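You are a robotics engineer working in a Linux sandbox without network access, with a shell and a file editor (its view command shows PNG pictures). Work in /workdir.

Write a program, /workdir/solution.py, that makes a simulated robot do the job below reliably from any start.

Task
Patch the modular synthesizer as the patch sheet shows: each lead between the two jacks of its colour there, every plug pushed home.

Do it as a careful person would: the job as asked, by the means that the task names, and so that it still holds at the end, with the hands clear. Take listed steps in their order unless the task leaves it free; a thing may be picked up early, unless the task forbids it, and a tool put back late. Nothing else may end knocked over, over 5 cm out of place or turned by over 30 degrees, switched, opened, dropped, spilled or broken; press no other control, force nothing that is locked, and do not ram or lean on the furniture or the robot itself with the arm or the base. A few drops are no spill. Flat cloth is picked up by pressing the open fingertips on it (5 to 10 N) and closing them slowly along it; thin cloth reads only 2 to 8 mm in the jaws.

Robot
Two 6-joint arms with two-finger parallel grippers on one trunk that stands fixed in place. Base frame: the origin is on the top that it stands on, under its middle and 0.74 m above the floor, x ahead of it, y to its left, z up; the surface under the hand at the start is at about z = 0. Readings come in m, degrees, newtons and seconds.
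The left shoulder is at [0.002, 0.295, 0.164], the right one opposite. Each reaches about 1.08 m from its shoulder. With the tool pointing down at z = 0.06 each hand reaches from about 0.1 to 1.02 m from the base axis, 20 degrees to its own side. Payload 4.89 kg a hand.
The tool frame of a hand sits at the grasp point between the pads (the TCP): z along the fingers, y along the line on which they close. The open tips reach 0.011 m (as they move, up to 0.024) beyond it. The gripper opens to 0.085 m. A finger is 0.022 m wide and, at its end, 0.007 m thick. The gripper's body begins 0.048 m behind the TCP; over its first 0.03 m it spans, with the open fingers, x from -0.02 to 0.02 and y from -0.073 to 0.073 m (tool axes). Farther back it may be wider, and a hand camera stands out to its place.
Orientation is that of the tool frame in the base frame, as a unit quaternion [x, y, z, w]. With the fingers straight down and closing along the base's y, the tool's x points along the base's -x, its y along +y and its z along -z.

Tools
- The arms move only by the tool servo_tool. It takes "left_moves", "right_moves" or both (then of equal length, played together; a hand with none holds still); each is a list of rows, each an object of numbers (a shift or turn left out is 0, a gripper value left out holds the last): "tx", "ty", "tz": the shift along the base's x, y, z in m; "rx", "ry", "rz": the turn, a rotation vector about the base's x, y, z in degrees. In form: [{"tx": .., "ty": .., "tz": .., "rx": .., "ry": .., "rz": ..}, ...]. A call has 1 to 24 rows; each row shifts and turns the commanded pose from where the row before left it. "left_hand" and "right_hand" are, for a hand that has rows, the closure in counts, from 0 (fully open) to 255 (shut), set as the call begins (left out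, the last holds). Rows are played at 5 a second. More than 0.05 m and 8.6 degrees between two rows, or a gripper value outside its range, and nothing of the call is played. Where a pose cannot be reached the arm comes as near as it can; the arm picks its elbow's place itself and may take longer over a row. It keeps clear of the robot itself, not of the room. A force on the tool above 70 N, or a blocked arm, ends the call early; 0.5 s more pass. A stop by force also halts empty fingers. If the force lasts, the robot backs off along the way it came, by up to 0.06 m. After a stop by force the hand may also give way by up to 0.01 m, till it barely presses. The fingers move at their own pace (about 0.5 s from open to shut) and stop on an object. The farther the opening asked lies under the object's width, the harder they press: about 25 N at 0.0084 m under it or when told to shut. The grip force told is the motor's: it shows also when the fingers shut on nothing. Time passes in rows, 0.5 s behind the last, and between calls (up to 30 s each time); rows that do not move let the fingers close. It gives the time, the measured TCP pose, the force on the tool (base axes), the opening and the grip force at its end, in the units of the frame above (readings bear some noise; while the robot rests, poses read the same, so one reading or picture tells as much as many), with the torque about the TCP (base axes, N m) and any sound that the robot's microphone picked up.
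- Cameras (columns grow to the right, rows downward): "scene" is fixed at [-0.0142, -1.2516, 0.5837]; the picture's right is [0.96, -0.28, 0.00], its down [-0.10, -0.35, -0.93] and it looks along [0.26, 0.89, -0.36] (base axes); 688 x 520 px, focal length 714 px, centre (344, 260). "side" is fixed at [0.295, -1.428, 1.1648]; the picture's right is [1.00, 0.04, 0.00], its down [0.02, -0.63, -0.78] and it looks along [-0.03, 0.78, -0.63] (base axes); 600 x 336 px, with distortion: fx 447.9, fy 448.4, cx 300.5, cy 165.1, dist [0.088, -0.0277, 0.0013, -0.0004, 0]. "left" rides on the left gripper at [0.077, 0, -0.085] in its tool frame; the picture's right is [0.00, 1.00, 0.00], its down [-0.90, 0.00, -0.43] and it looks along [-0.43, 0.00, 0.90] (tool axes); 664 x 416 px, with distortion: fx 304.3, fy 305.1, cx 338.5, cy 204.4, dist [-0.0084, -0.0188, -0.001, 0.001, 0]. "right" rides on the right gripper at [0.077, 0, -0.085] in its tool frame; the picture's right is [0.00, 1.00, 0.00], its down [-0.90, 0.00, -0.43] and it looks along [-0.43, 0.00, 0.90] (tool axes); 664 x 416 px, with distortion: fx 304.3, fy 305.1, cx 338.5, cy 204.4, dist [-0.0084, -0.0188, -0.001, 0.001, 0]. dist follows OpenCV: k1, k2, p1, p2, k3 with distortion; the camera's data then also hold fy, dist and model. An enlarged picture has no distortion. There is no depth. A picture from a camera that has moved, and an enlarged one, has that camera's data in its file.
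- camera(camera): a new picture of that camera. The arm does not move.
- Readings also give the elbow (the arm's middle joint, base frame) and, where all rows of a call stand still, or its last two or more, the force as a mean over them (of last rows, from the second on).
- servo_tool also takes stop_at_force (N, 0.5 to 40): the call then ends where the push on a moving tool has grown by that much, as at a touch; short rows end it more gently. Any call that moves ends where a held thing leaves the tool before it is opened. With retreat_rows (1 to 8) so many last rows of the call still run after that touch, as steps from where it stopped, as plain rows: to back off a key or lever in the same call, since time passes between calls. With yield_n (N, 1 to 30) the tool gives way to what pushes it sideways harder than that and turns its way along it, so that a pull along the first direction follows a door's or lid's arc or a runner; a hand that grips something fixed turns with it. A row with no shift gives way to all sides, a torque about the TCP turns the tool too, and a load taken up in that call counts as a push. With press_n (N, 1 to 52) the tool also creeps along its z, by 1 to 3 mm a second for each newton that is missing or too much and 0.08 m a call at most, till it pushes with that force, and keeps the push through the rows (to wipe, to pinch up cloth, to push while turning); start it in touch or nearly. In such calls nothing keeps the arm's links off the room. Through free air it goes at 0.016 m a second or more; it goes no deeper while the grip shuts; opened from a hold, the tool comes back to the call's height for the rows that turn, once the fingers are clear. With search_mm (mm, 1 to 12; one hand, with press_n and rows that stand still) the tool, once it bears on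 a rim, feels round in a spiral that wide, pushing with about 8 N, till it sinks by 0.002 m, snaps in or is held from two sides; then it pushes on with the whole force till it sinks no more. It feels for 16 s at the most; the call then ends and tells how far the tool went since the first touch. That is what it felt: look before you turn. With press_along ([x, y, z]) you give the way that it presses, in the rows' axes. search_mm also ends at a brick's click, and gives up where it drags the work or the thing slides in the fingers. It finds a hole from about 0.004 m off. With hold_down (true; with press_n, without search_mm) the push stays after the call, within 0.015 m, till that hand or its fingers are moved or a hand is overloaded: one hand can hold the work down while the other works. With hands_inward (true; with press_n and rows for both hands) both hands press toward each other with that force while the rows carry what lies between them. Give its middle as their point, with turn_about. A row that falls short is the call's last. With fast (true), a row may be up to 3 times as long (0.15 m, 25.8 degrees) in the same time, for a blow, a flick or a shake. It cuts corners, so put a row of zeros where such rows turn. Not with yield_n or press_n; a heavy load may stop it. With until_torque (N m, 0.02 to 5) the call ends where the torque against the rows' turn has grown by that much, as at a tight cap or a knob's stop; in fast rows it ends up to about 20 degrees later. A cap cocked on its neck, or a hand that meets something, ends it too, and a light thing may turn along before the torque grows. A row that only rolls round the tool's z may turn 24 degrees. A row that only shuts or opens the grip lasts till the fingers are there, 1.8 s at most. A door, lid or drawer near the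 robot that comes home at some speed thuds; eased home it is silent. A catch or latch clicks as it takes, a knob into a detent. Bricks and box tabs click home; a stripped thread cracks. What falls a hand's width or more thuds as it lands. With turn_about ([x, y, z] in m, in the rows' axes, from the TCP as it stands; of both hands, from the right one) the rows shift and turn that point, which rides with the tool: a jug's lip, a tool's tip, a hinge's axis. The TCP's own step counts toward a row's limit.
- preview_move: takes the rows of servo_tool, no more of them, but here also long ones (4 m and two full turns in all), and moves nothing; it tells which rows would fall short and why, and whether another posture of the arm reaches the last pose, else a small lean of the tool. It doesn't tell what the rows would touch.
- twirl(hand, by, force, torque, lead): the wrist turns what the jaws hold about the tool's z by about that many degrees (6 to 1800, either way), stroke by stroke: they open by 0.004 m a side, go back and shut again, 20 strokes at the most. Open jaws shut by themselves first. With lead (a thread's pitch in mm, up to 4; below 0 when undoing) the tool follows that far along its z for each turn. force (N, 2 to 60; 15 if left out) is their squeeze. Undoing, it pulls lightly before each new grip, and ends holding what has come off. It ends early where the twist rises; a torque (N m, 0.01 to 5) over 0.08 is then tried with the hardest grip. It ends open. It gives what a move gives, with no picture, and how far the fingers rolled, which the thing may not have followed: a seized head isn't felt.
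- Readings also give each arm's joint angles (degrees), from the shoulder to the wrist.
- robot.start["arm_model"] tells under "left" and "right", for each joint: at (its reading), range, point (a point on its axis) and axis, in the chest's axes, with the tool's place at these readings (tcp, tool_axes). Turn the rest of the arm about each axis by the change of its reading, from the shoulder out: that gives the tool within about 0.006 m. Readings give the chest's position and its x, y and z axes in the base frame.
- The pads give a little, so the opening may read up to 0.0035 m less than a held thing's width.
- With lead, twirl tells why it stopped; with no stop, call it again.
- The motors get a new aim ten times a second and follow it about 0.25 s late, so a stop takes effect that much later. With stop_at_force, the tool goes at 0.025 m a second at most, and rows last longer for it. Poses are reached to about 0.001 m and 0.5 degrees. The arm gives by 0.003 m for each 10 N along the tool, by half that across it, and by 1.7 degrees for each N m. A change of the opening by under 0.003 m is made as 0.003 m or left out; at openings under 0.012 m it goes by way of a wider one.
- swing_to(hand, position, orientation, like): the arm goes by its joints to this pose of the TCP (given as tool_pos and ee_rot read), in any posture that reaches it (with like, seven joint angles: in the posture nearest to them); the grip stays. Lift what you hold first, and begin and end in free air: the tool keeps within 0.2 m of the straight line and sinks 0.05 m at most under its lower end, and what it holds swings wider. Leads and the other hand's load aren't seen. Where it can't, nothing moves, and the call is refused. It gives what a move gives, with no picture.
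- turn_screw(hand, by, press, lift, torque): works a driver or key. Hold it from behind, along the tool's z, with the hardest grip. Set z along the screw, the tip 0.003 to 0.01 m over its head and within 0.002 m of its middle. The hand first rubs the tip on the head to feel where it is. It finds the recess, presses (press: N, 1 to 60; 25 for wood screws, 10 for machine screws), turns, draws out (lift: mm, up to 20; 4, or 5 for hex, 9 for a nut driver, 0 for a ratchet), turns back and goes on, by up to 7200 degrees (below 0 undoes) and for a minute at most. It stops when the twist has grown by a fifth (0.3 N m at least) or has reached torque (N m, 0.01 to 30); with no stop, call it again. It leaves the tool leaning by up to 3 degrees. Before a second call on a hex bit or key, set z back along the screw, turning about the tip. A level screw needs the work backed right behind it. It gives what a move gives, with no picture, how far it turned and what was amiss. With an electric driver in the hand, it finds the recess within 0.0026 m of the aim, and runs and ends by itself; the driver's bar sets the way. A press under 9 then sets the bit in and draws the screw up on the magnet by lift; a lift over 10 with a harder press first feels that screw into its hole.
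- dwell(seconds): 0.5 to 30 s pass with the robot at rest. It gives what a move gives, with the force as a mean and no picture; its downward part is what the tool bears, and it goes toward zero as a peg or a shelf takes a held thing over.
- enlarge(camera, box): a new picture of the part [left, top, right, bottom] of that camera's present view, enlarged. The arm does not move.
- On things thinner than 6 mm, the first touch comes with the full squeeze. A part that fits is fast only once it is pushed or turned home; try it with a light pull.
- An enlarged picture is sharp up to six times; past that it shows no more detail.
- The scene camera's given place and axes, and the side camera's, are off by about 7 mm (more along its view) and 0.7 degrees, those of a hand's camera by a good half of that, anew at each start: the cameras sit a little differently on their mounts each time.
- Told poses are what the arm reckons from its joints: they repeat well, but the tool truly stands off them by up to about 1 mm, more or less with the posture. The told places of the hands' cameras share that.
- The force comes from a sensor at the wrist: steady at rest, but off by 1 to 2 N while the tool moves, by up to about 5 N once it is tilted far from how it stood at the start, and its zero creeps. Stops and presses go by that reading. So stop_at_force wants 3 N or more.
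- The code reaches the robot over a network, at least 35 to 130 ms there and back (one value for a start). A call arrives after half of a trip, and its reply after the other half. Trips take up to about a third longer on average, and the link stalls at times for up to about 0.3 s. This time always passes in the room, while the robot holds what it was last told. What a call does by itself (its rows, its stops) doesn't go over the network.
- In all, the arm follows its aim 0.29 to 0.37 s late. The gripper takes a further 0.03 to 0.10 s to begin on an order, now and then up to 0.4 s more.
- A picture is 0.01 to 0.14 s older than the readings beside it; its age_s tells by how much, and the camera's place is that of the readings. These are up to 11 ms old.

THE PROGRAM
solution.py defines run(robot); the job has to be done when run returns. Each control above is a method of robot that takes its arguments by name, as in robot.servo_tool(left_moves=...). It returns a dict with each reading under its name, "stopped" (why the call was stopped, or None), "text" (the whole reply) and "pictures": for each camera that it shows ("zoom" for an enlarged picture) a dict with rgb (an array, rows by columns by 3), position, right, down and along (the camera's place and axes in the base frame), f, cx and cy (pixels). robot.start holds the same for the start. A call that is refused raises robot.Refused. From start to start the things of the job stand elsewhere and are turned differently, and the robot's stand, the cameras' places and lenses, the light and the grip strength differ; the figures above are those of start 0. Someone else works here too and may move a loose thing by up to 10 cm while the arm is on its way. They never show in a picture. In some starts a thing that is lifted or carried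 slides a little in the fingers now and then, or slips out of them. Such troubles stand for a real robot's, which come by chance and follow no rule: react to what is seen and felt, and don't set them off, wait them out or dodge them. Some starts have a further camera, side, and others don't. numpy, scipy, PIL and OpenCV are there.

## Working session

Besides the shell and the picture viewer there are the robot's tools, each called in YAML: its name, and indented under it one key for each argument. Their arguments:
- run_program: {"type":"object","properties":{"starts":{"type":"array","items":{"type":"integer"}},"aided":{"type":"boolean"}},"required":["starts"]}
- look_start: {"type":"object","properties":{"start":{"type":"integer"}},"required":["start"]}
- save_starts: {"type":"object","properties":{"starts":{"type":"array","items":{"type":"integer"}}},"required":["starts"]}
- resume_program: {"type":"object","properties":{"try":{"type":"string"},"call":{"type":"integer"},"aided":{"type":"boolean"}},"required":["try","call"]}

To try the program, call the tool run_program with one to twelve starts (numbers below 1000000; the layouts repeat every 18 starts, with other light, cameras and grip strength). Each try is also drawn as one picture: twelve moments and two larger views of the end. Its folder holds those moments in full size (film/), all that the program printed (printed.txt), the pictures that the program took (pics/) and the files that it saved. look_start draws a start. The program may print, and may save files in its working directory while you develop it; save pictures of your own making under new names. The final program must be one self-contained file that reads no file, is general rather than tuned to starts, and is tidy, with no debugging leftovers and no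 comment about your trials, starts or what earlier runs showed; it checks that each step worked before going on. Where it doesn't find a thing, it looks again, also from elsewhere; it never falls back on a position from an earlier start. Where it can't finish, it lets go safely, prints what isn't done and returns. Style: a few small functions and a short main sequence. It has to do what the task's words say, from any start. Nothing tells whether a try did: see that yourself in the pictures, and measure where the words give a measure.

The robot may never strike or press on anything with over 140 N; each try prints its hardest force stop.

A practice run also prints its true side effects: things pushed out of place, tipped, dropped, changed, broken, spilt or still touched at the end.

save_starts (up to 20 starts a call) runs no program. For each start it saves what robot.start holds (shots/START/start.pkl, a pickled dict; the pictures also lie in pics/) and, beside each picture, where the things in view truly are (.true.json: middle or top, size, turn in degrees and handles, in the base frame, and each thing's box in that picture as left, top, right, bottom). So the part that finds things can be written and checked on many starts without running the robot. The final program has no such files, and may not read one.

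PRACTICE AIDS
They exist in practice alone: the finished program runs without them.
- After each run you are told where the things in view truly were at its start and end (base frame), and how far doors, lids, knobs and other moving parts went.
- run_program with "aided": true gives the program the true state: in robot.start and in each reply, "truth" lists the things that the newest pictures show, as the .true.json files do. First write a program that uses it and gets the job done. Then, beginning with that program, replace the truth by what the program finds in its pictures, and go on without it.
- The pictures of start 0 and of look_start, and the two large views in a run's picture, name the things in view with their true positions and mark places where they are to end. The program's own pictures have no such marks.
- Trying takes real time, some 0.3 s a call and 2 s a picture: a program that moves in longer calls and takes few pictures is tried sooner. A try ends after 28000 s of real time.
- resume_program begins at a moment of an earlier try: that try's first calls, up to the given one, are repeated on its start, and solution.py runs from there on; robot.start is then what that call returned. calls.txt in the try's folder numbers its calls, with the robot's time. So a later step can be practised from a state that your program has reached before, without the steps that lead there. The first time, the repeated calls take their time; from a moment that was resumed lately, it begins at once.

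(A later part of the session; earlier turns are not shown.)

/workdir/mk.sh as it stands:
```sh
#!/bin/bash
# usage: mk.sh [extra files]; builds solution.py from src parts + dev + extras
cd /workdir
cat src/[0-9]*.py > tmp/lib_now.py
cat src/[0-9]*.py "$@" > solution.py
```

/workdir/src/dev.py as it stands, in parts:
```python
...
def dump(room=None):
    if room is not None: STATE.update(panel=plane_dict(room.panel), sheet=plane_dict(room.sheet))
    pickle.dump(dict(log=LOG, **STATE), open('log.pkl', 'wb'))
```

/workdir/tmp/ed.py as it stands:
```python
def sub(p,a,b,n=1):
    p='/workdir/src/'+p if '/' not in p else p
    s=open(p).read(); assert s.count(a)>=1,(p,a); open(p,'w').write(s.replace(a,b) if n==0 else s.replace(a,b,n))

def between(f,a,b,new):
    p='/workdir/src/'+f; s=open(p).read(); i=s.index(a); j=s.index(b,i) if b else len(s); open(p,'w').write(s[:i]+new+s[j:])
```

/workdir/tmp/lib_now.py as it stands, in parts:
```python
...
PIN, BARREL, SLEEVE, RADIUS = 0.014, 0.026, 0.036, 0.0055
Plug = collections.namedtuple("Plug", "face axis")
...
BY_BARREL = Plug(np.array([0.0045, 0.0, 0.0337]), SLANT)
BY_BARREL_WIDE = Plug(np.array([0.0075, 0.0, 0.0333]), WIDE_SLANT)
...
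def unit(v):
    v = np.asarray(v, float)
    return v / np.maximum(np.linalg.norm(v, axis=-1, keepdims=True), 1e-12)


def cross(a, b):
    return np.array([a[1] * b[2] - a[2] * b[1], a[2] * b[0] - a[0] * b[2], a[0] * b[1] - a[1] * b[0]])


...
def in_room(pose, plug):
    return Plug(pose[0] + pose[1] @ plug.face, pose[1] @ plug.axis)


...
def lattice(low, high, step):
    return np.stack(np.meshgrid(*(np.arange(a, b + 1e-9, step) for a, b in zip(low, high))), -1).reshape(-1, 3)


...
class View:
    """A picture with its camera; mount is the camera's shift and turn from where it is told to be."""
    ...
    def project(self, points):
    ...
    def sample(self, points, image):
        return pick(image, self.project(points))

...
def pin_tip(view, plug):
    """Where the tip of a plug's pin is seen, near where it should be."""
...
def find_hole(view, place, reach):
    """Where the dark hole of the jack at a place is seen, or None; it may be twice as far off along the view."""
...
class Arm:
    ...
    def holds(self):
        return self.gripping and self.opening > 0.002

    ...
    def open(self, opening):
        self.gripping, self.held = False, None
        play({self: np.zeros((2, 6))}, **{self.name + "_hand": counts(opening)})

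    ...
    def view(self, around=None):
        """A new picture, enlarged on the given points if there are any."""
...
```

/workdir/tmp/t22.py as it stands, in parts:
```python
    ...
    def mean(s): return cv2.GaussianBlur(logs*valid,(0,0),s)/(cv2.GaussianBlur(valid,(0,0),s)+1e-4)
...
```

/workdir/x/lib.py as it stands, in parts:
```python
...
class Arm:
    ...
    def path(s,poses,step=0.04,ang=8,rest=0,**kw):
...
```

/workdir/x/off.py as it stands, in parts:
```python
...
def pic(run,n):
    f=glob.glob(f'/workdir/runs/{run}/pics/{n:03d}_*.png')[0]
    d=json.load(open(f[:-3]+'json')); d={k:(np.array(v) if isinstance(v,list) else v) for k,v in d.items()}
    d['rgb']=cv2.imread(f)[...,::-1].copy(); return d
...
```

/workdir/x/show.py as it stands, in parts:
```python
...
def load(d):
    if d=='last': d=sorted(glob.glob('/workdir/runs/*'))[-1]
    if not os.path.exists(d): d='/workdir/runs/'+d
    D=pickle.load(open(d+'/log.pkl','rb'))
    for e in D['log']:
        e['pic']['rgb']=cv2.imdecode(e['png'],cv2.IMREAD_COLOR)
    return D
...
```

View /workdir/tmp/a.png

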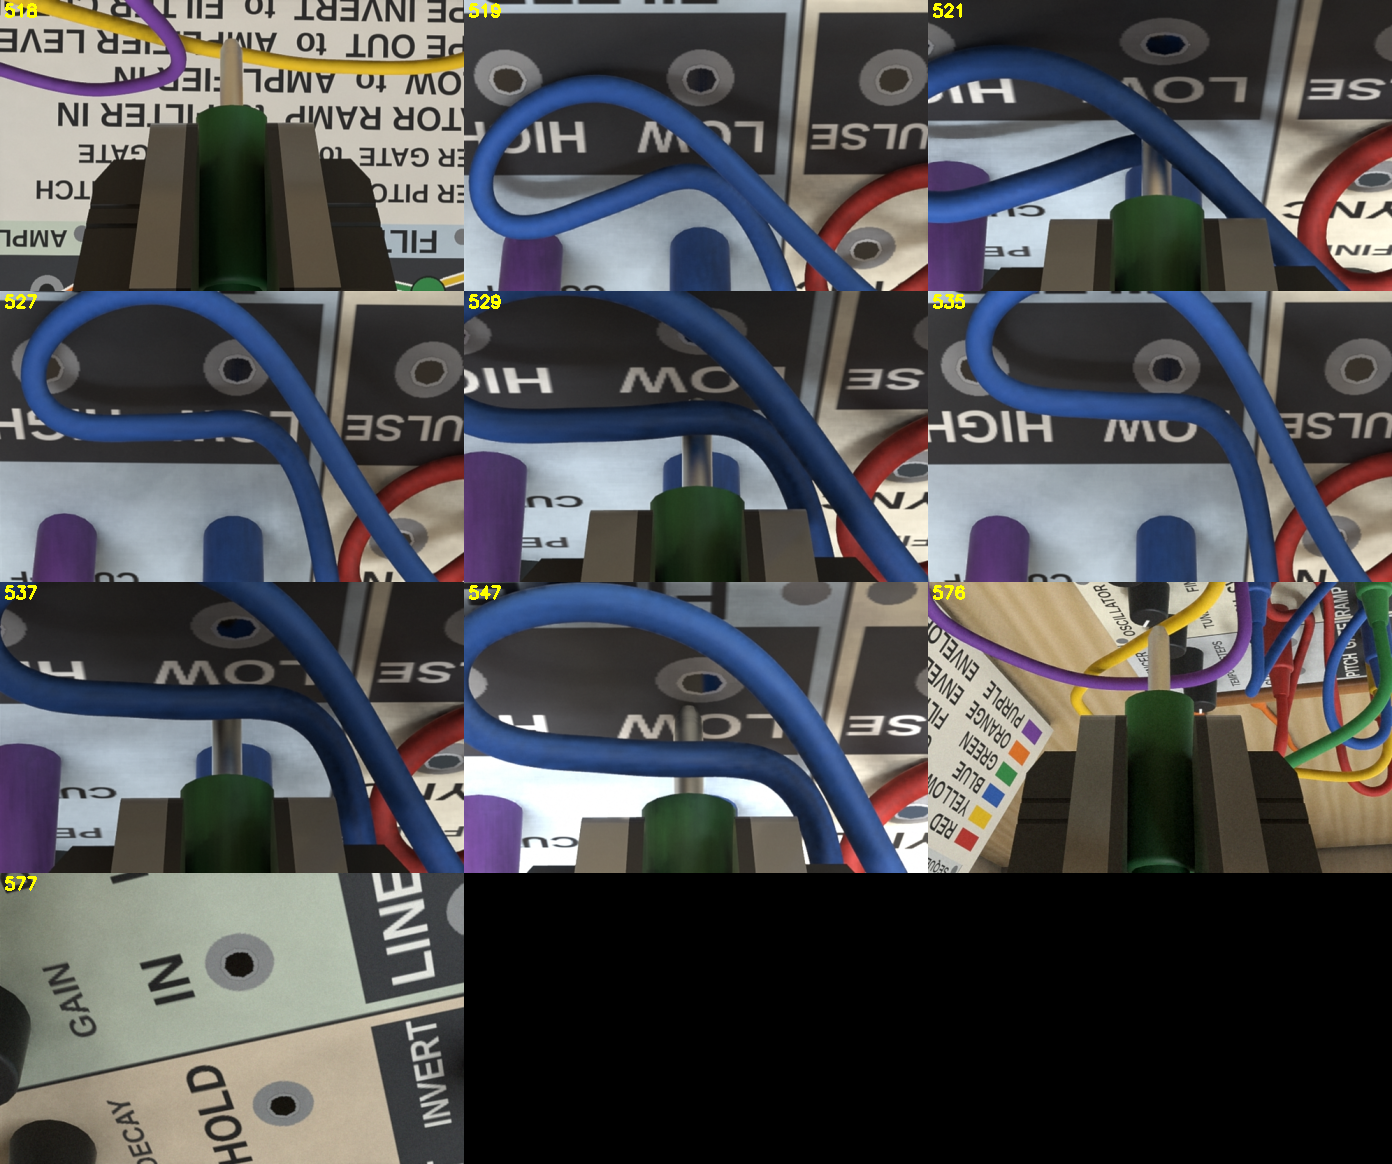

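```bash
cd /workdir && cat x/aims.py; ls -t x | head -8; python - <<'E'
import pickle
H=pickle.load(open('tmp/holds.pkl','rb')); print(len(H)); print(H[0])
A=pickle.load(open('tmp/aims.pkl','rb')); print(len(A)); print(A[0])
E
```

```text
import sys; sys.path.insert(0,'/workdir/x')
from off import *
from multiprocessing import Pool
import pickle
PATCH={'red':[0,12],'yellow':[1,16],'orange':[6,19],'purple':[15,7],'blue':[2,14],'green':[4,18]}
COL={j:(c,k) for c,js in PATCH.items() for k,j in enumerate(js)}
def meta(run,n):
    d=json.load(open(glob.glob(f'/workdir/runs/{run}/pics/{n:03d}_*.json')[0])); return {k:(np.array(v) if isinstance(v,list) else v) for k,v in d.items()}
def one(run):
    ns=numbers(run); arms,room=world(run,ns[2:8],ns[8:14])
    calls=[l.split() for l in open(f'/workdir/runs/{run}/calls.txt')]
    ec=[int(c[0]) for c in calls if c[3][0] in 'ec']; assert len(ec)==len(ns),(run,len(ec),len(ns))
    T=[0]+[float(c[1]) for c in calls]
    poses=[tool(meta(run,n)) for n in ns]; out=[]; k=0
    J=room.panel.at(JACKS)
    while k<len(ns)-2:
        f=in_room(poses[k],BY_BARREL).face; d=np.linalg.norm(J+HOVER*UP-f,axis=1); j=int(d.argmin())
        if d[j]<0.012 and j in COL:
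            m=k+1
            while m+1<len(ns) and length((in_room(poses[m+1],BY_BARREL).face-J[j])[:2])<0.02 and not (ec[m+1]==ec[m]+0) and ec[m+1]-ec[m]<10 and not (in_room(poses[m],BY_BARREL).face[2]-J[j][2]<0.03 and ec[m]-ec[m-1]>=4): m+=1
            c,s=COL[j]; arm=arms[s]; pose=poses[k]
            held=in_hand(pose,Plug(J[j]+HOVER*UP,-UP)); v=View(pic(run,ns[k]),arm.mount,arm.white)
            sl=slide_of(v,c,in_room(pose,held))
            low=in_room(poses[m],BY_BARREL).face[2]-J[j][2]<0.03
            if sl is not None and low:
                held=Plug(held.face+sl*held.axis,held.axis); tip=(pin_tip(v,in_room(pose,held))-pose[0])@pose[1]
                w=View(pic(run,ns[m]),arm.mount,arm.white); p=poses[m]; h=unit(-p[1][:,2]*(1,1,0))
                t=w.on_level(p[0]+p[1]@tip,J[j][2]); pl=in_room(p,held)
                seen=find_jack(w,room,j)
                out.append(dict(run=run,j=j,side=arm.name,pics=(ns[k],ns[m]),call=ec[m],npics=m-k+1,after=ec[m+1]-ec[m],dur=[round(T[i]-T[i-1],1) for i in range(ec[m]+1,ec[m+1])],head=round(np.degrees(np.arctan2(h[1],h[0]))*arm.side)%360,
                  lean=(t-pl.face)@h*1000,side_off=(t-pl.face)@cross(UP,h)*1000,high=(pl.face[2]-J[j][2]-PIN)*1000,slide=((held.face-PAD_CORNER)@held.axis)*1000,slant=np.degrees(np.arctan2(held.axis[0],held.axis[2])),jack=(seen-J[j])*1000))
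            k=m+1
        else: k+=1
    return out
if __name__=='__main__':
    runs=sorted(os.path.basename(d) for d in glob.glob('/workdir/runs/'+sys.argv[1]) if len(glob.glob(d+'/pics/*.png'))>30)
    with Pool(4) as p: res=sum(p.map(one,runs),[])
    pickle.dump(res,open('/workdir/tmp/aims.pkl','wb'))
    print(len(res))
    for r in res:
        if r['after']>22 or r['npics']>3 or abs(r['lean'])>2: print(r['run'][-3:],r['j'],r['side'][0],r['pics'],'call',r['call'],'np',r['npics'],'after',r['after'],'h',r['head'],*[f"{k} {r[k]:.1f}" for k in ('lean','side_off','high','slide','slant')],np.round(r['jack'][:2],1))
aims.py
e44.py
st.py
state2.py
nums.py
final.py
e43.py
e42.py
721
{'run': '034_start112', 'n': 100, 'side': 'right', 'colour': 'red', 'slide': np.float64(-7.28583859910259e-17), 'pose': (array([ 0.23989697, -0.0160401 ,  0.21840597]), array([[ 0.57661409, -0.76130294, -0.29651466],
       [-0.58812638, -0.63870247,  0.49616674],
       [-0.56711865, -0.11170043, -0.8160255 ]])), 'mount': array([ 0.00642561, -0.00217503, -0.00621431,  0.00037747, -0.00093032,
        0.00164423]), 'white': array([-0.01891433,  0.06482428]), 'after': None, 'amb': np.float64(67.70000000000005)}
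303
{'run': '034_start112', 'j': 0, 'side': 'left', 'pics': (127, 132), 'call': 105, 'npics': 2, 'after': 13, 'dur': [1.4, 1.2, 1.3, 3.0, 2.9, 1.9, 1.8, 2.0, 10.7, 2.6, 1.3, 3.7], 'head': 195, 'lean': np.float64(-2.8124469465196755), 'side_off': np.float64(-0.6612562732943438), 'high': np.float64(1.0413342062982385), 'slide': np.float64(3.4118717810518246), 'slant': np.float64(35.370821262601396), 'jack': array([0.99893067, 0.40266303, 0.        ])}
```

```bash
cd /workdir && cat > x/tip.py <<'E'
import sys; sys.path.insert(0,'/workdir/x')
from off import *
import pickle
from multiprocessing import Pool
def wide(view, plug):
    aside = unit(cross(plug.axis, view.eye - plug.face))
    near = cross(aside, plug.axis)
    tip = plug.face + PIN * plug.axis
    shape = [(tip + 0.0009 * (np.sin(a) * aside + np.cos(a) * near), plug.axis) for a in np.linspace(-1, 1, 6)]
    wts=[1.5]*6
    for way in (aside, -aside):
        shape += [(tip - s * plug.axis + 0.00175 * way, way) for s in np.linspace(0.0015, 0.0055, 8)]; wts+=[1]*8
        shape += [(tip - s * plug.axis + (0.0009 + 0.6 * s) * way, unit(way + 0.6 * plug.axis)) for s in (0.0001, 0.0005, 0.0009)]; wts+=[1.5]*3
        shape += [(tip + s * plug.axis + 0.00175 * way, way) for s in np.linspace(0.0005, 0.003, 6)]; wts+=[-0.7]*6
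    points, outward = np.array(shape).transpose(1, 0, 2); wts=np.array(wts)/34
    steps = lattice((-0.002, -0.0045, 0), (0.002, 0.0025, 0), 0.0001)
    shifts = steps[:, :1] * aside + steps[:, 1:2] * plug.axis
    smooth = cv2.GaussianBlur(view.rgb.astype(np.float32), (0, 0), 1.0)
    inside, outside = (view.sample(points + shifts[:, None] + by * outward, smooth) for by in (-0.00012, 0.00012))
    bare = np.linalg.norm(view.sample(points + shifts[:, None] - 0.0005 * outward, view.hue), axis=2) < 0.6
    score = (np.sqrt(np.linalg.norm(inside - outside, axis=2)) * bare) @ wts
    score = score - np.square(steps[:,0]/0.003)
    k=score.argmax(); nar=np.abs(steps[:,1]+0.00025)<0.0005
    return steps[k,:2]*1000, score[k], score[nar].max(), tip+shifts[k]
def one(h):
    v=View(pic(h['run'],h['n']),h['mount'],h['white']); best=None
    for held in (BY_BARREL,BY_BARREL_WIDE):
        pass
    held=BY_BARREL; p=in_room(h['pose'],Plug(held.face+h['slide']*held.axis,held.axis))
    st,s,sn,t=wide(v,p)
    return dict(h,st=st,s=s,sn=sn,px=v.project(t),face=v.project(p.face))
if __name__=='__main__':
    H=pickle.load(open('/workdir/tmp/holds.pkl','rb'))
    with Pool(4) as p: R=p.map(one,H)
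    pickle.dump(R,open('/workdir/tmp/tips.pkl','wb'))
    a=np.array([r['st'][1] for r in R]); print(np.histogram(a,np.arange(-4.75,2.8,0.5)))
    out=[r for r in R if abs(r['st'][1]+0.25)>0.75]; print(len(out))
    ims=[]
    for r in out:
        im=pic(r['run'],r['n'])['rgb'][...,::-1].copy(); x,y=map(int,r['px']); cv2.line(im,(x-40,y),(x-18,y),(0,0,255),2); cv2.line(im,(x+18,y),(x+40,y),(0,0,255),2)
        fx=int(r['face'][0]); im=im[0:260,max(fx-70,0):max(fx-70,0)+140].copy()
        cv2.putText(im,f"{r['run'][-3:]}/{r['n']}",(2,225),0,0.5,(0,255,255),2); cv2.putText(im,f"{r['st'][1]:.1f} d{r['s']-r['sn']:.1f}",(2,250),0,0.5,(255,255,255),2); ims.append(im)
    ims=ims[:60]
    while len(ims)%12: ims.append(np.zeros_like(ims[0]))
    cv2.imwrite('/workdir/tmp/a.png',np.vstack([np.hstack(ims[i:i+12]) for i in range(0,len(ims),12)]))
E
time python x/tip.py
```

```text
(array([  5,   3,   7,   5,   7,   7,   6,  13, 135, 450,  49,   5,   6,   9,  14]), array([-4.75, -4.25, -3.75, -3.25, -2.75, -2.25, -1.75, -1.25, -0.75, -0.25,  0.25,  0.75,  1.25,  1.75,  2.25,  2.75]))
93
real	0m31.629s
user	0m41.856s
sys	0m10.127s
```

View /workdir/tmp/a.png

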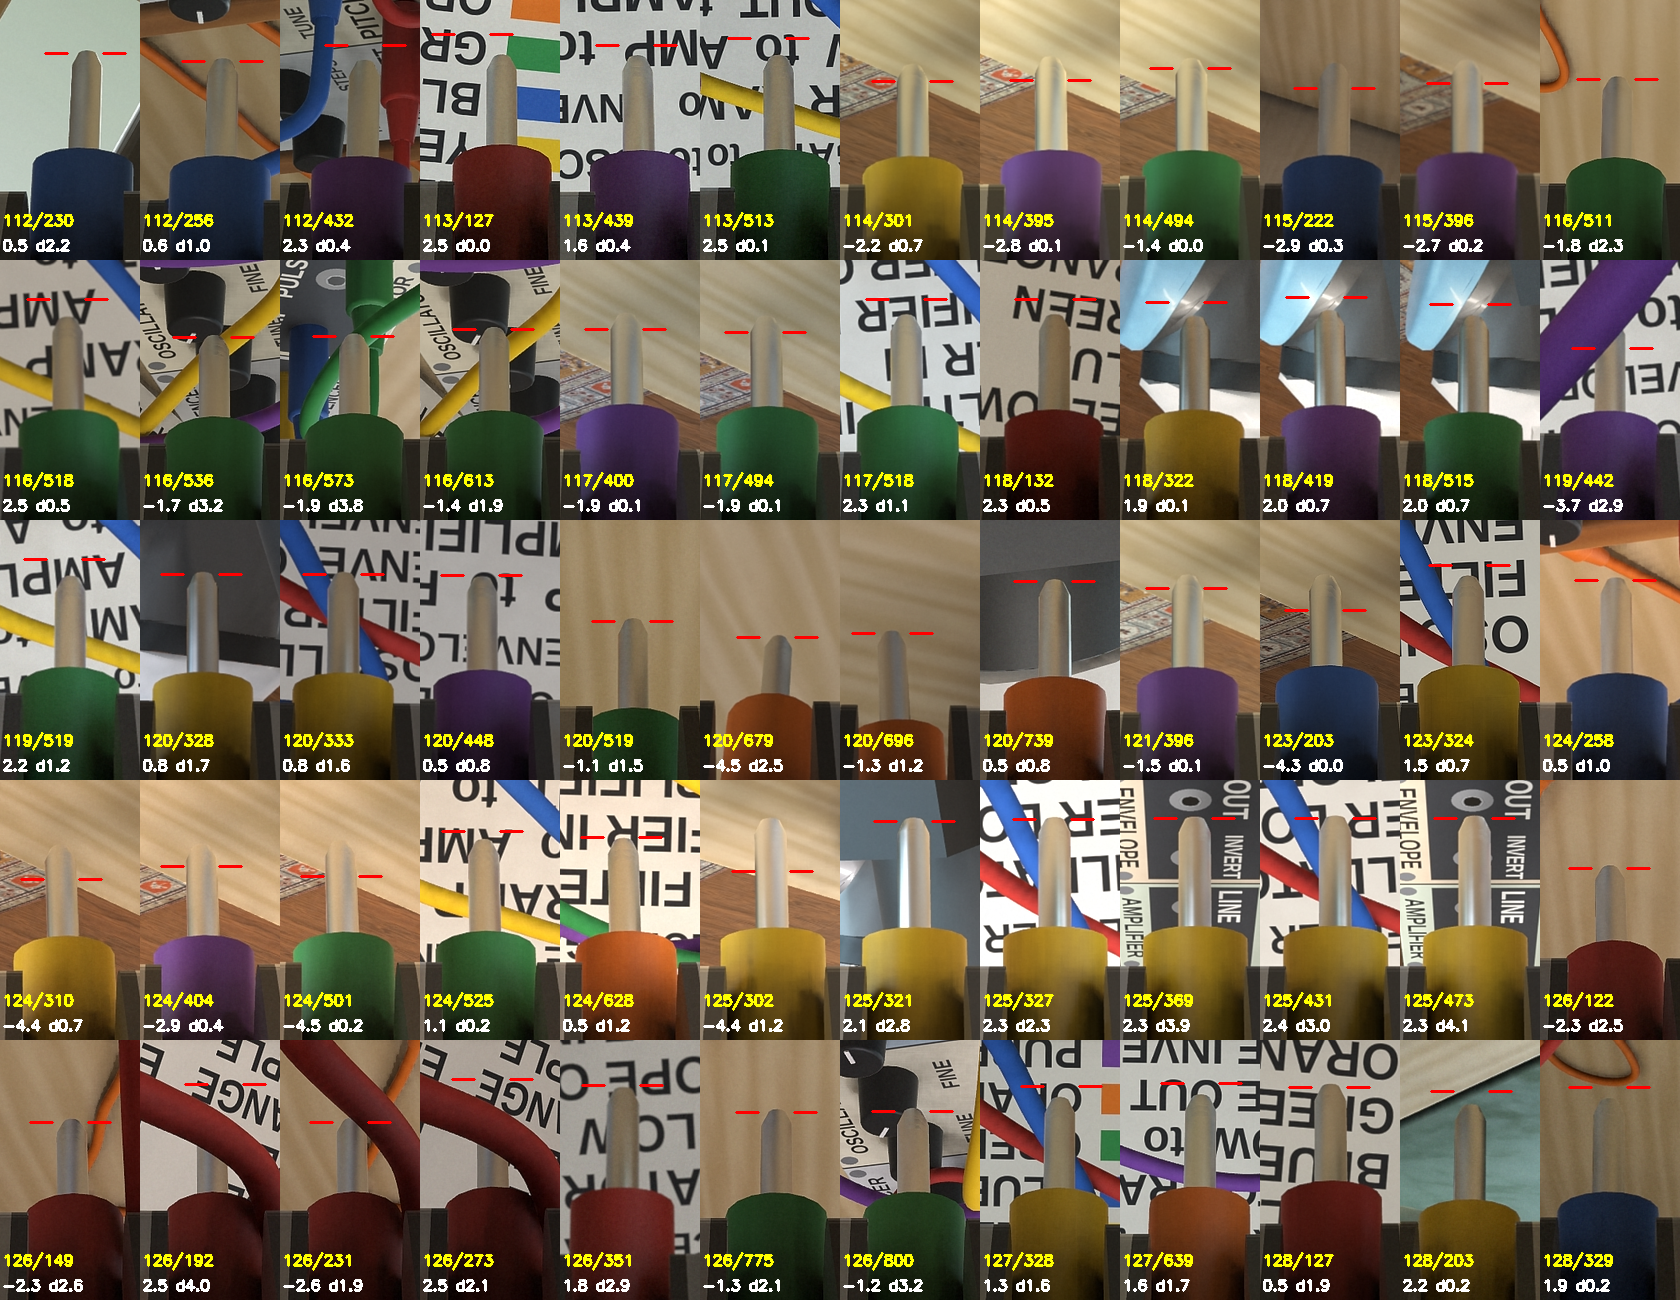

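```bash
cd /workdir && cat > x/tip2.py <<'E'
import sys; sys.path.insert(0,'/workdir/x')
from off import *
import pickle
from multiprocessing import Pool
def wide(view, plug):
    aside = unit(cross(plug.axis, view.eye - plug.face))
    near = cross(aside, plug.axis)
    tip = plug.face + PIN * plug.axis
    shape = [(tip + 0.0009 * (np.sin(a) * aside + np.cos(a) * near), plug.axis) for a in np.linspace(-1, 1, 6)]
    for way in (aside, -aside):
        shape += [(tip - s * plug.axis + 0.00175 * way, way) for s in np.linspace(0.002, FAR, 12)]
        shape += [(tip - s * plug.axis + (0.0009 + 0.6 * s) * way, unit(way + 0.6 * plug.axis))
                  for s in (0.0001, 0.0005, 0.0009)]
    points, outward = np.array(shape).transpose(1, 0, 2)
    steps = lattice((-0.002, -0.004, 0), (0.002, 0.0028, 0), 0.0001)
    shifts = steps[:, :1] * aside + steps[:, 1:2] * plug.axis
    smooth = cv2.GaussianBlur(view.rgb.astype(np.float32), (0, 0), 1.0)
    inside, outside = (view.sample(points + shifts[:, None] + by * outward, smooth) for by in (-0.00012, 0.00012))
    bare = np.linalg.norm(view.sample(points + shifts[:, None] - 0.0005 * outward, view.hue), axis=2) < 0.6
    score = (np.sqrt(np.linalg.norm(inside - outside, axis=2)) * bare).mean(1) - np.square(steps[:,0]/0.003)
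    k=score.argmax(); nar=np.abs(steps[:,1]+0.00025)<0.0005
    return steps[k,:2]*1000, score[k], score[nar].max(), tip+shifts[k]
FAR=float(sys.argv[1])
def one(h):
    v=View(pic(h['run'],h['n']),h['mount'],h['white'])
    held=BY_BARREL; p=in_room(h['pose'],Plug(held.face+h['slide']*held.axis,held.axis))
    st,s,sn,t=wide(v,p)
    return dict(h,st=st,s=s,sn=sn,px=v.project(t),face=v.project(p.face))
if __name__=='__main__':
    H=pickle.load(open('/workdir/tmp/tips.pkl','rb'))
    H=[dict(h,st0=h['st'],d0=h['s']-h['sn']) for h in H if h['pose'][0][2]>0.195]
    with Pool(4) as p: R=p.map(one,H)
    print(len(R))
    a=np.array([r['st'][1] for r in R]); print(np.histogram(a,np.arange(-4.75,2.8,0.5)))
    out=[r for r in R if abs(r['st'][1]+0.25)>0.75 and r['s']-r['sn']>0.25 or abs(r['st0'][1]+0.25)>0.75 and r['d0']>0.9]; print(len(out))
    out.sort(key=lambda r:r['sn']-r['s'])
    ims=[]
    for r in out:
        im=pic(r['run'],r['n'])['rgb'][...,::-1].copy(); x,y=map(int,r['px']); cv2.line(im,(x-40,y),(x-18,y),(0,0,255),2); cv2.line(im,(x+18,y),(x+40,y),(0,0,255),2)
        fx=int(r['face'][0]); im=im[0:260,max(fx-70,0):max(fx-70,0)+140].copy()
        cv2.putText(im,f"{r['run'][-3:]}/{r['n']}",(2,205),0,0.5,(0,255,255),2); cv2.putText(im,f"{r['st'][1]:.1f} d{r['s']-r['sn']:.1f}",(2,230),0,0.5,(255,255,255),2); cv2.putText(im,f"{r['st0'][1]:.1f} d{r['d0']:.1f}",(2,250),0,0.5,(200,255,200),2); ims.append(im)
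    ims=ims[:48]
    while len(ims)%12: ims.append(np.zeros_like(ims[0]))
    cv2.imwrite('/workdir/tmp/a.png',np.vstack([np.hstack(ims[i:i+12]) for i in range(0,len(ims),12)]))
E
time python x/tip2.py 0.007
```

```text
423
(array([  0,  44,   6,   5,   2,   2,   3,   7,  87, 244,  21,   1,   0,   1,   0]), array([-4.75, -4.25, -3.75, -3.25, -2.75, -2.25, -1.75, -1.25, -0.75, -0.25,  0.25,  0.75,  1.25,  1.75,  2.25,  2.75]))
57
real	0m19.177s
user	0m24.058s
sys	0m6.298s
```

View /workdir/tmp/a.png

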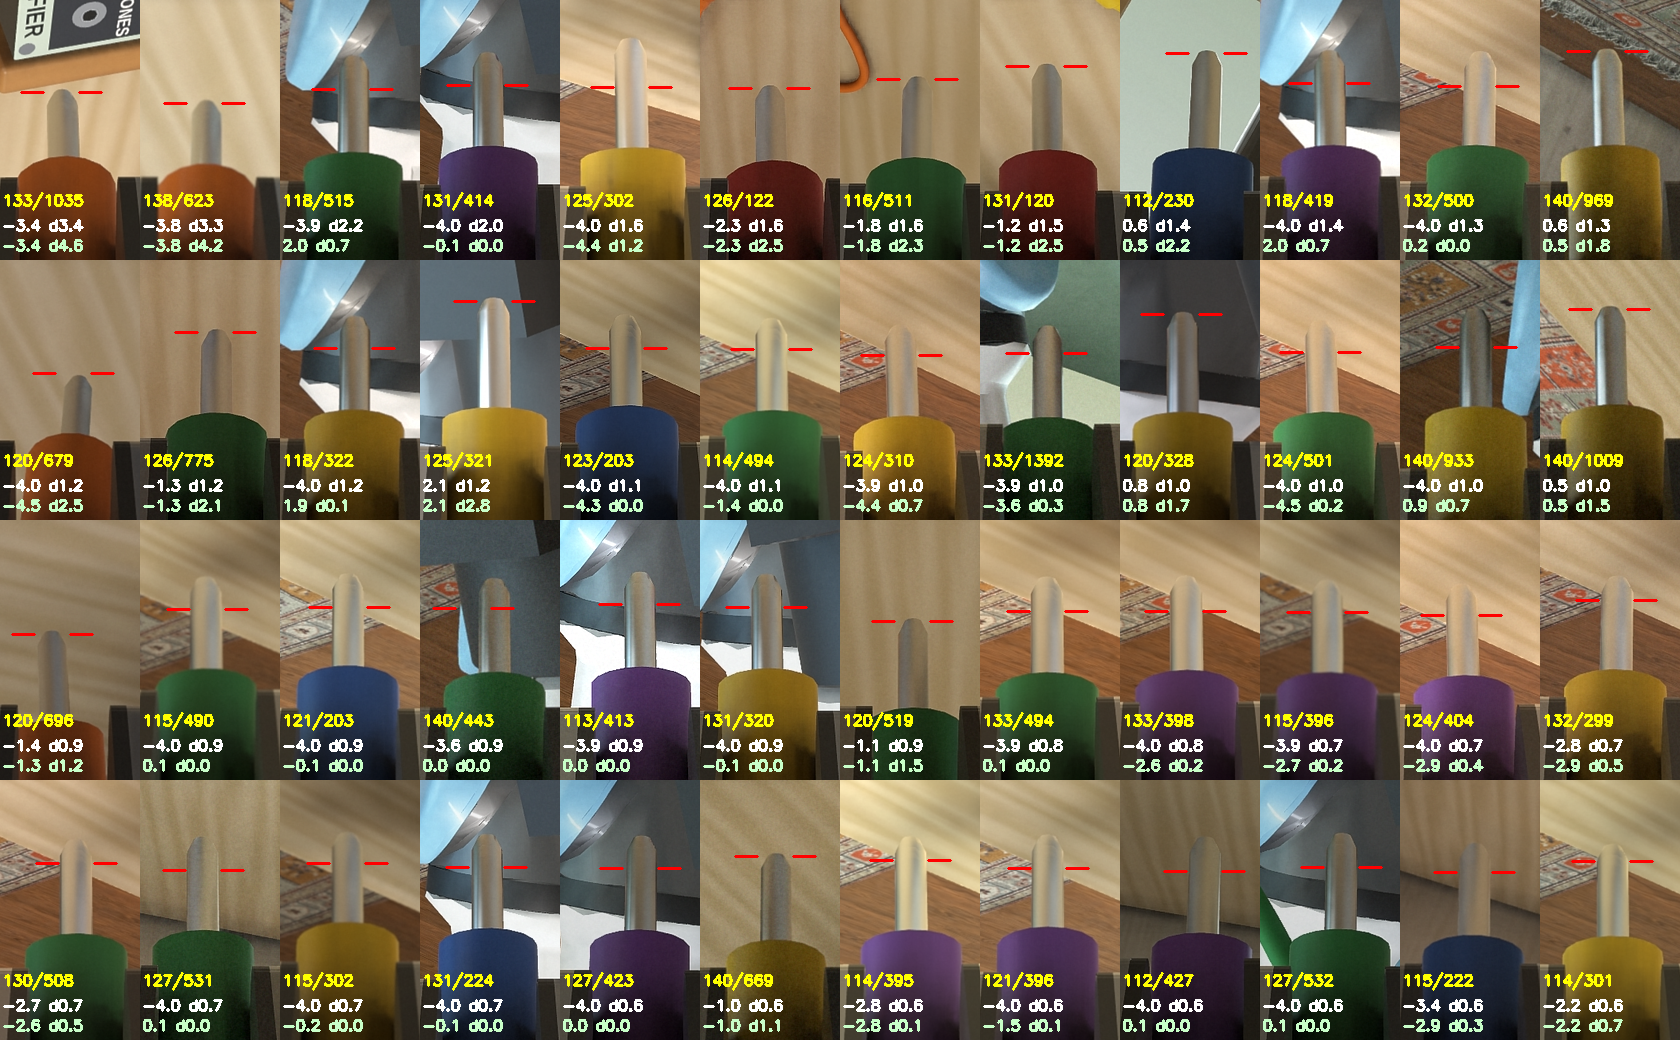

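```bash
cd /workdir && cp -r src src_bak8 && cp tmp/lib_now.py tmp/lib_034.py && python - <<'E'
import sys; sys.path.insert(0,'tmp')
from ed import *
between('src/30_plugs.py','def pin_tip(view, plug):','def find_hole(','''def pin_tip(view, plug, doubt=np.inf):
    """Where the tip of a plug's pin is seen; doubt is how much clearer it has to be if far from where it should be."""
    aside = unit(cross(plug.axis, view.eye - plug.face))
    near = cross(aside, plug.axis)
    tip = plug.face + PIN * plug.axis
    shape = [(tip + 0.0009 * (np.sin(a) * aside + np.cos(a) * near), plug.axis, 1.5) for a in np.linspace(-1, 1, 6)]
    for way in (aside, -aside):
        shape += [(tip - s * plug.axis + (0.0009 + 0.6 * s) * way, unit(way + 0.6 * plug.axis), 1.5)
                  for s in (0.0001, 0.0005, 0.0009)]
        shape += [(tip - s * plug.axis + 0.00175 * way, way, 1.0) for s in np.linspace(0.0015, 0.0055, 8)]
        shape += [(tip + s * plug.axis + 0.00175 * way, way, -0.7) for s in np.linspace(0.0005, 0.003, 6)]
    points, outward, weights = map(np.array, zip(*shape))
    steps = lattice((-0.002, -0.0045, 0), (0.002, 0.003, 0), 0.0001)
    shifts = steps[:, :1] * aside + steps[:, 1:2] * plug.axis
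    smooth = cv2.GaussianBlur(view.rgb.astype(np.float32), (0, 0), 1.0)
    inside, outside = (view.sample(points + shifts[:, None] + by * outward, smooth) for by in (-0.00012, 0.00012))
    bare = np.linalg.norm(view.sample(points + shifts[:, None] - 0.0005 * outward, view.hue), axis=2) < 0.6
    score = (np.sqrt(np.linalg.norm(inside - outside, axis=2)) * bare) @ weights / 34
    cost = np.square(steps[:, 0] / 0.003) + np.minimum(np.square((steps[:, 1] + 0.0002) / 0.0008), doubt)
    return tip + shifts[(score - cost).argmax()]


''')
E
./mk.sh && sed -n '/^def pin_tip/,/^def find_hole/p' solution.py | tail -8
cat > x/tip3.py <<'E'
import sys; sys.path.insert(0,'/workdir/x')
from off import *
import lib_034, pickle
from multiprocessing import Pool
def one(h):
    v=View(pic(h['run'],h['n']),h['mount'],h['white'])
    held=BY_BARREL; p=in_room(h['pose'],Plug(held.face+h['slide']*held.axis,held.axis))
    a,b=lib_034.pin_tip(v,p),pin_tip(v,p)
    aside=unit(cross(p.axis,v.eye-p.face))
    return dict(h,d=np.array([(b-a)@aside,(b-a)@p.axis])*1000,pa=v.project(a),pb=v.project(b),face=v.project(p.face))
if __name__=='__main__':
    H=[h for h in pickle.load(open('/workdir/tmp/holds.pkl','rb')) if h['pose'][0][2]<0.195]
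    with Pool(4) as p: R=p.map(one,H)
    D=np.array([r['d'] for r in R]); print(len(R),np.percentile(D,[1,5,25,50,75,95,99],axis=0).T)
    out=sorted(R,key=lambda r:-np.abs(r['d']).max())[:36]
    ims=[]
    for r in out:
        im=pic(r['run'],r['n'])['rgb'][...,::-1].copy(); fx=int(r['face'][0]); x0=max(fx-45,0)
        im=cv2.resize(im[15:165,x0:x0+90],None,fx=2,fy=2,interpolation=cv2.INTER_CUBIC)
        for q,c in ((r['pa'],(0,0,255)),(r['pb'],(0,255,0))): cv2.drawMarker(im,tuple(map(int,(q+0.5-(x0,15))*2)),c,cv2.MARKER_CROSS,14,1)
        cv2.putText(im,f"{r['run'][-3:]}/{r['n']}",(2,270),0,0.5,(0,255,255),2); cv2.putText(im,f"{r['d'][0]:.1f} {r['d'][1]:.1f}",(2,290),0,0.5,(255,255,255),2); ims.append(im)
    cv2.imwrite('/workdir/tmp/a.png',np.vstack([np.hstack(ims[i:i+9]) for i in range(0,len(ims),9)]))
E
time python x/tip3.py
```

```text
    smooth = cv2.GaussianBlur(view.rgb.astype(np.float32), (0, 0), 1.0)
    inside, outside = (view.sample(points + shifts[:, None] + by * outward, smooth) for by in (-0.00012, 0.00012))
    bare = np.linalg.norm(view.sample(points + shifts[:, None] - 0.0005 * outward, view.hue), axis=2) < 0.6
    score = (np.sqrt(np.linalg.norm(inside - outside, axis=2)) * bare).mean(1)
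    return tip + shifts[(score - np.square((steps + (0, 0.00025, 0)) / (0.003, 0.0008, 1)).sum(1)).argmax()]


def find_hole(view, place, reach):
298 [[0. 0. 0. 0. 0. 0. 0.]
 [0. 0. 0. 0. 0. 0. 0.]]Traceback (most recent call last):
  File "<stdin>", line 3, in <module>
  File "/workdir/tmp/ed.py", line 6, in between
    p='/workdir/src/'+f; s=open(p).read(); i=s.index(a); j=s.index(b,i) if b else len(s); open(p,'w').write(s[:i]+new+s[j:])
                           ~~~~^^^
FileNotFoundError: [Errno 2] No such file or directory: '/workdir/src/src/30_plugs.py'

real	0m12.475s
user	0m18.394s
sys	0m2.369s
```

View /workdir/tmp/a.png

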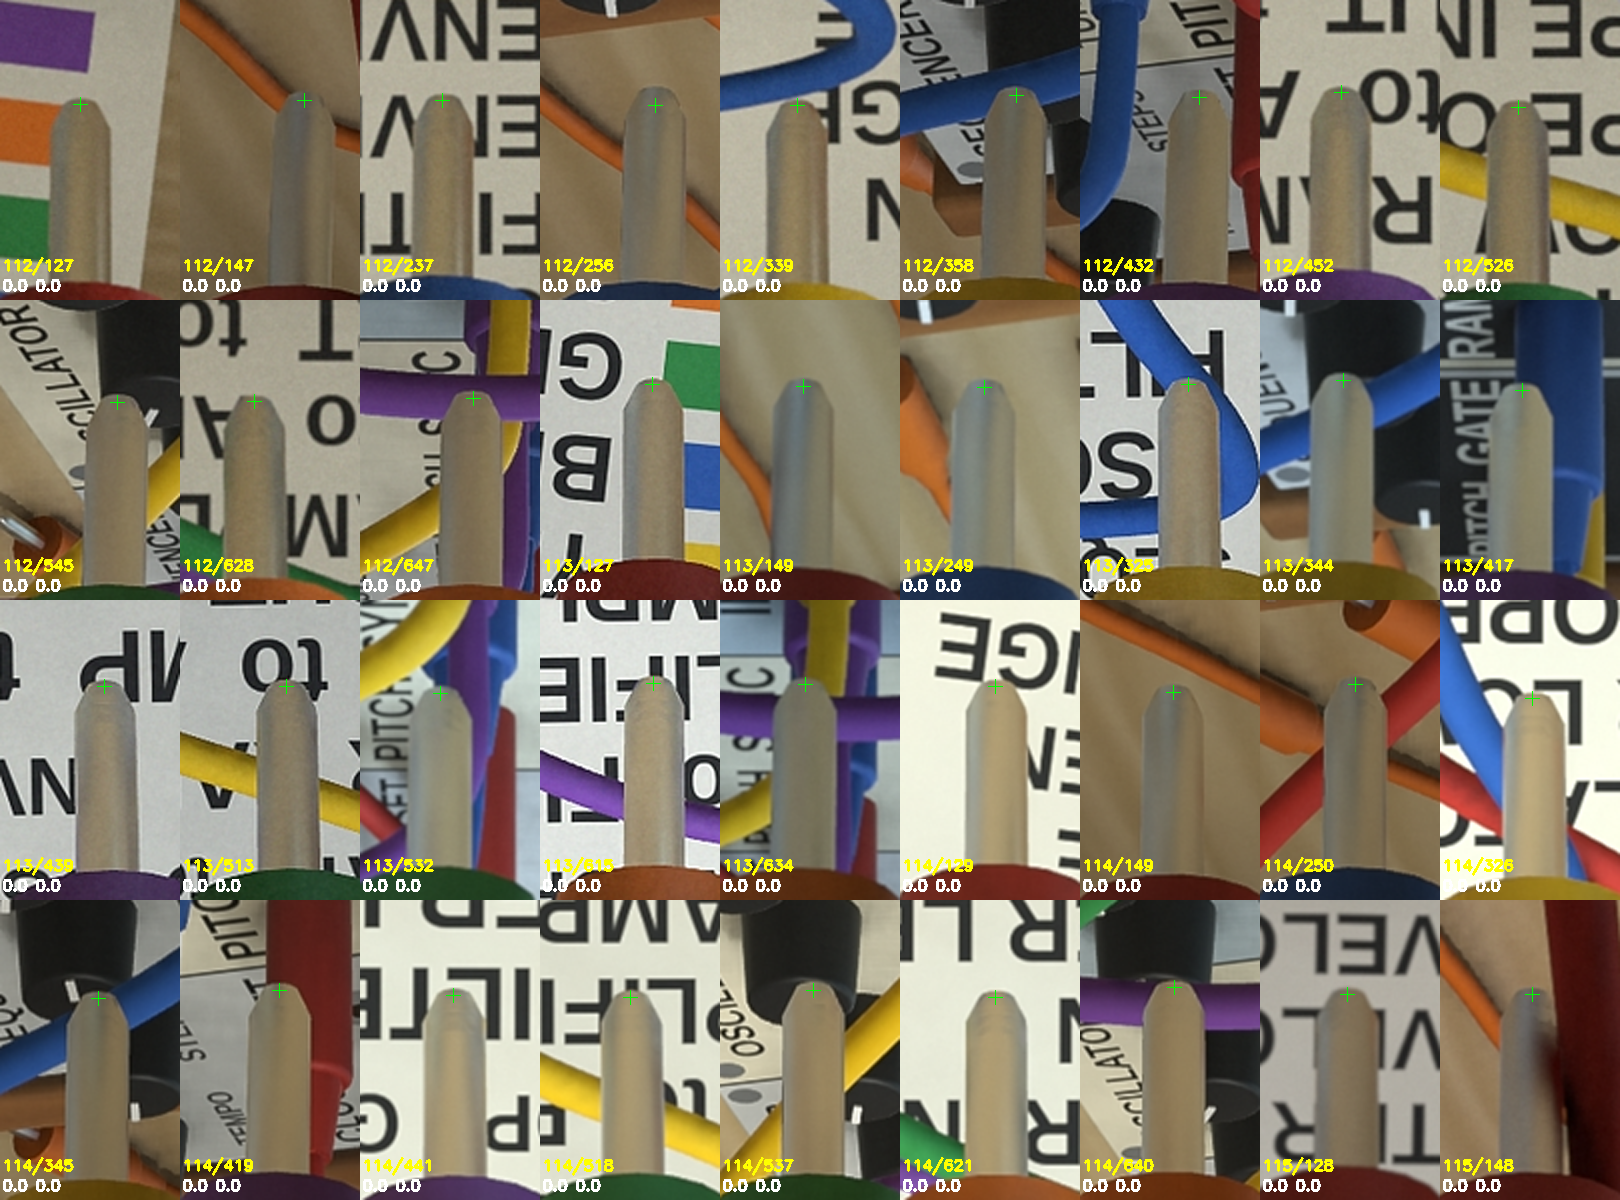

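```bash
cd /workdir && python - <<'E'
import sys; sys.path.insert(0,'tmp')
from ed import *
between('30_plugs.py','def pin_tip(view, plug):','def find_hole(','''def pin_tip(view, plug, doubt=np.inf):
    """Where the tip of a plug's pin is seen; doubt is how much clearer it has to be if far from where it should be."""
    aside = unit(cross(plug.axis, view.eye - plug.face))
    near = cross(aside, plug.axis)
    tip = plug.face + PIN * plug.axis
    shape = [(tip + 0.0009 * (np.sin(a) * aside + np.cos(a) * near), plug.axis, 1.5) for a in np.linspace(-1, 1, 6)]
    for way in (aside, -aside):
        shape += [(tip - s * plug.axis + (0.0009 + 0.6 * s) * way, unit(way + 0.6 * plug.axis), 1.5)
                  for s in (0.0001, 0.0005, 0.0009)]
        shape += [(tip - s * plug.axis + 0.00175 * way, way, 1.0) for s in np.linspace(0.0015, 0.0055, 8)]
        shape += [(tip + s * plug.axis + 0.00175 * way, way, -0.7) for s in np.linspace(0.0005, 0.003, 6)]
    points, outward, weights = map(np.array, zip(*shape))
    steps = lattice((-0.002, -0.0045, 0), (0.002, 0.003, 0), 0.0001)
    shifts = steps[:, :1] * aside + steps[:, 1:2] * plug.axis
    smooth = cv2.GaussianBlur(view.rgb.astype(np.float32), (0, 0), 1.0)
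    inside, outside = (view.sample(points + shifts[:, None] + by * outward, smooth) for by in (-0.00012, 0.00012))
    bare = np.linalg.norm(view.sample(points + shifts[:, None] - 0.0005 * outward, view.hue), axis=2) < 0.6
    score = (np.sqrt(np.linalg.norm(inside - outside, axis=2)) * bare) @ weights / 34
    cost = np.square(steps[:, 0] / 0.003) + np.minimum(np.square((steps[:, 1] + 0.0002) / 0.0008), doubt)
    return tip + shifts[(score - cost).argmax()]


''')
E
./mk.sh; sed -i 's/\[:36\]/[:18]/' x/tip3.py; time python x/tip3.py
```

```text
298 [[-0.503  -0.05   -0.      0.      0.05    0.0575  0.7695]
 [-0.403  -0.1    -0.05    0.      0.05    0.3     0.75  ]]
real	0m16.027s
user	0m23.986s
sys	0m3.381s
```

View /workdir/tmp/a.png

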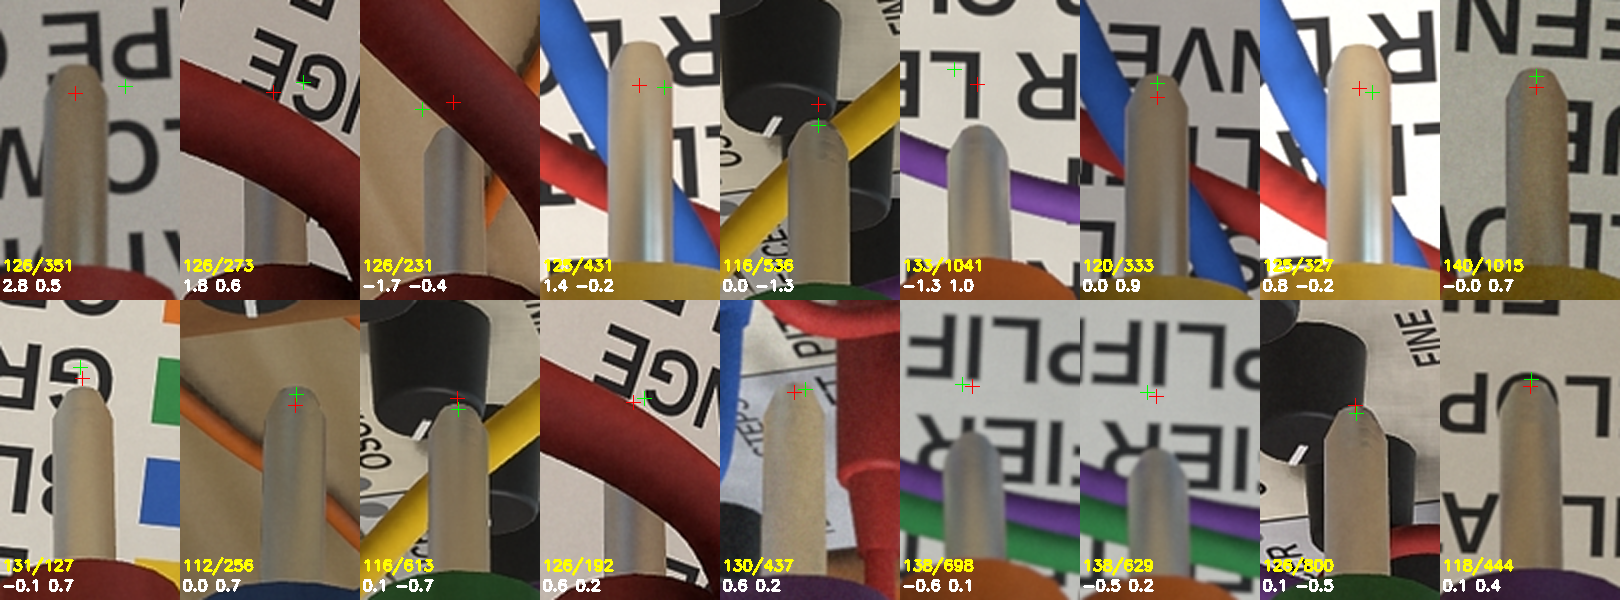

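```bash
cd /workdir && python - <<'E'
import sys; sys.path.insert(0,'tmp')
from ed import *
sub('30_plugs.py','np.linspace(0.0015, 0.0055, 8)]','np.linspace(0.0015, 0.007, 12)]')
sub('30_plugs.py','np.square(steps[:, 0] / 0.003)','np.square(steps[:, 0] / 0.002)')
E
./mk.sh; cat > x/tip4.py <<'E'
import sys; sys.path.insert(0,'/workdir/x')
from off import *
import pickle
from multiprocessing import Pool
def one(h):
    v=View(pic(h['run'],h['n']),h['mount'],h['white'])
    held=BY_BARREL; p=in_room(h['pose'],Plug(held.face+h['slide']*held.axis,held.axis))
    return dict(h,e=[round(((pin_tip(v,p,d)-p.face)@p.axis-PIN)*1000+0.2,1) for d in (0.9,1.2,1.5,1.8,2.2)])
if __name__=='__main__':
    H=[h for h in pickle.load(open('/workdir/tmp/holds.pkl','rb')) if h['pose'][0][2]>0.195]
    with Pool(4) as p: R=p.map(one,H)
    for r in R:
        if np.abs(r['e']).max()>0.7: print(r['run'][-3:],r['n'],*r['e'])
E
python x/tip4.py; python x/tip3.py
```

```text
116 511 -1.6 -1.6 -1.6 -1.6 -1.6
118 419 -4.3 -4.3 0.1 0.1 0.1
118 515 -3.9 -3.9 -3.9 -3.9 -3.9
120 328 1.0 1.0 0.9 0.9 0.9
120 519 -0.9 -0.8 -0.8 -0.8 -0.8
120 679 -4.3 -4.3 -4.3 -4.3 -4.3
120 696 -1.2 -0.0 -0.0 -0.0 -0.0
124 310 -4.1 -0.1 -0.1 -0.1 -0.1
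125 302 -4.1 -4.1 -4.1 -4.1 -0.2
125 321 2.3 2.3 2.3 2.3 2.3
126 122 -2.1 -2.1 -2.1 -2.1 -2.1
126 775 -1.1 -1.1 -1.1 -1.0 -1.0
131 120 -1.0 -1.0 -0.9 -0.9 -0.9
131 414 -4.3 0.1 0.1 0.1 0.1
133 1035 -3.2 -3.2 -3.2 -3.2 -3.2
138 623 -3.6 -3.6 -3.6 -3.6 -3.6
298 [[-0.112  -0.05   -0.      0.      0.05    0.05    0.7515]
 [-0.403  -0.1    -0.05    0.      0.05    0.2075  0.75  ]]
```

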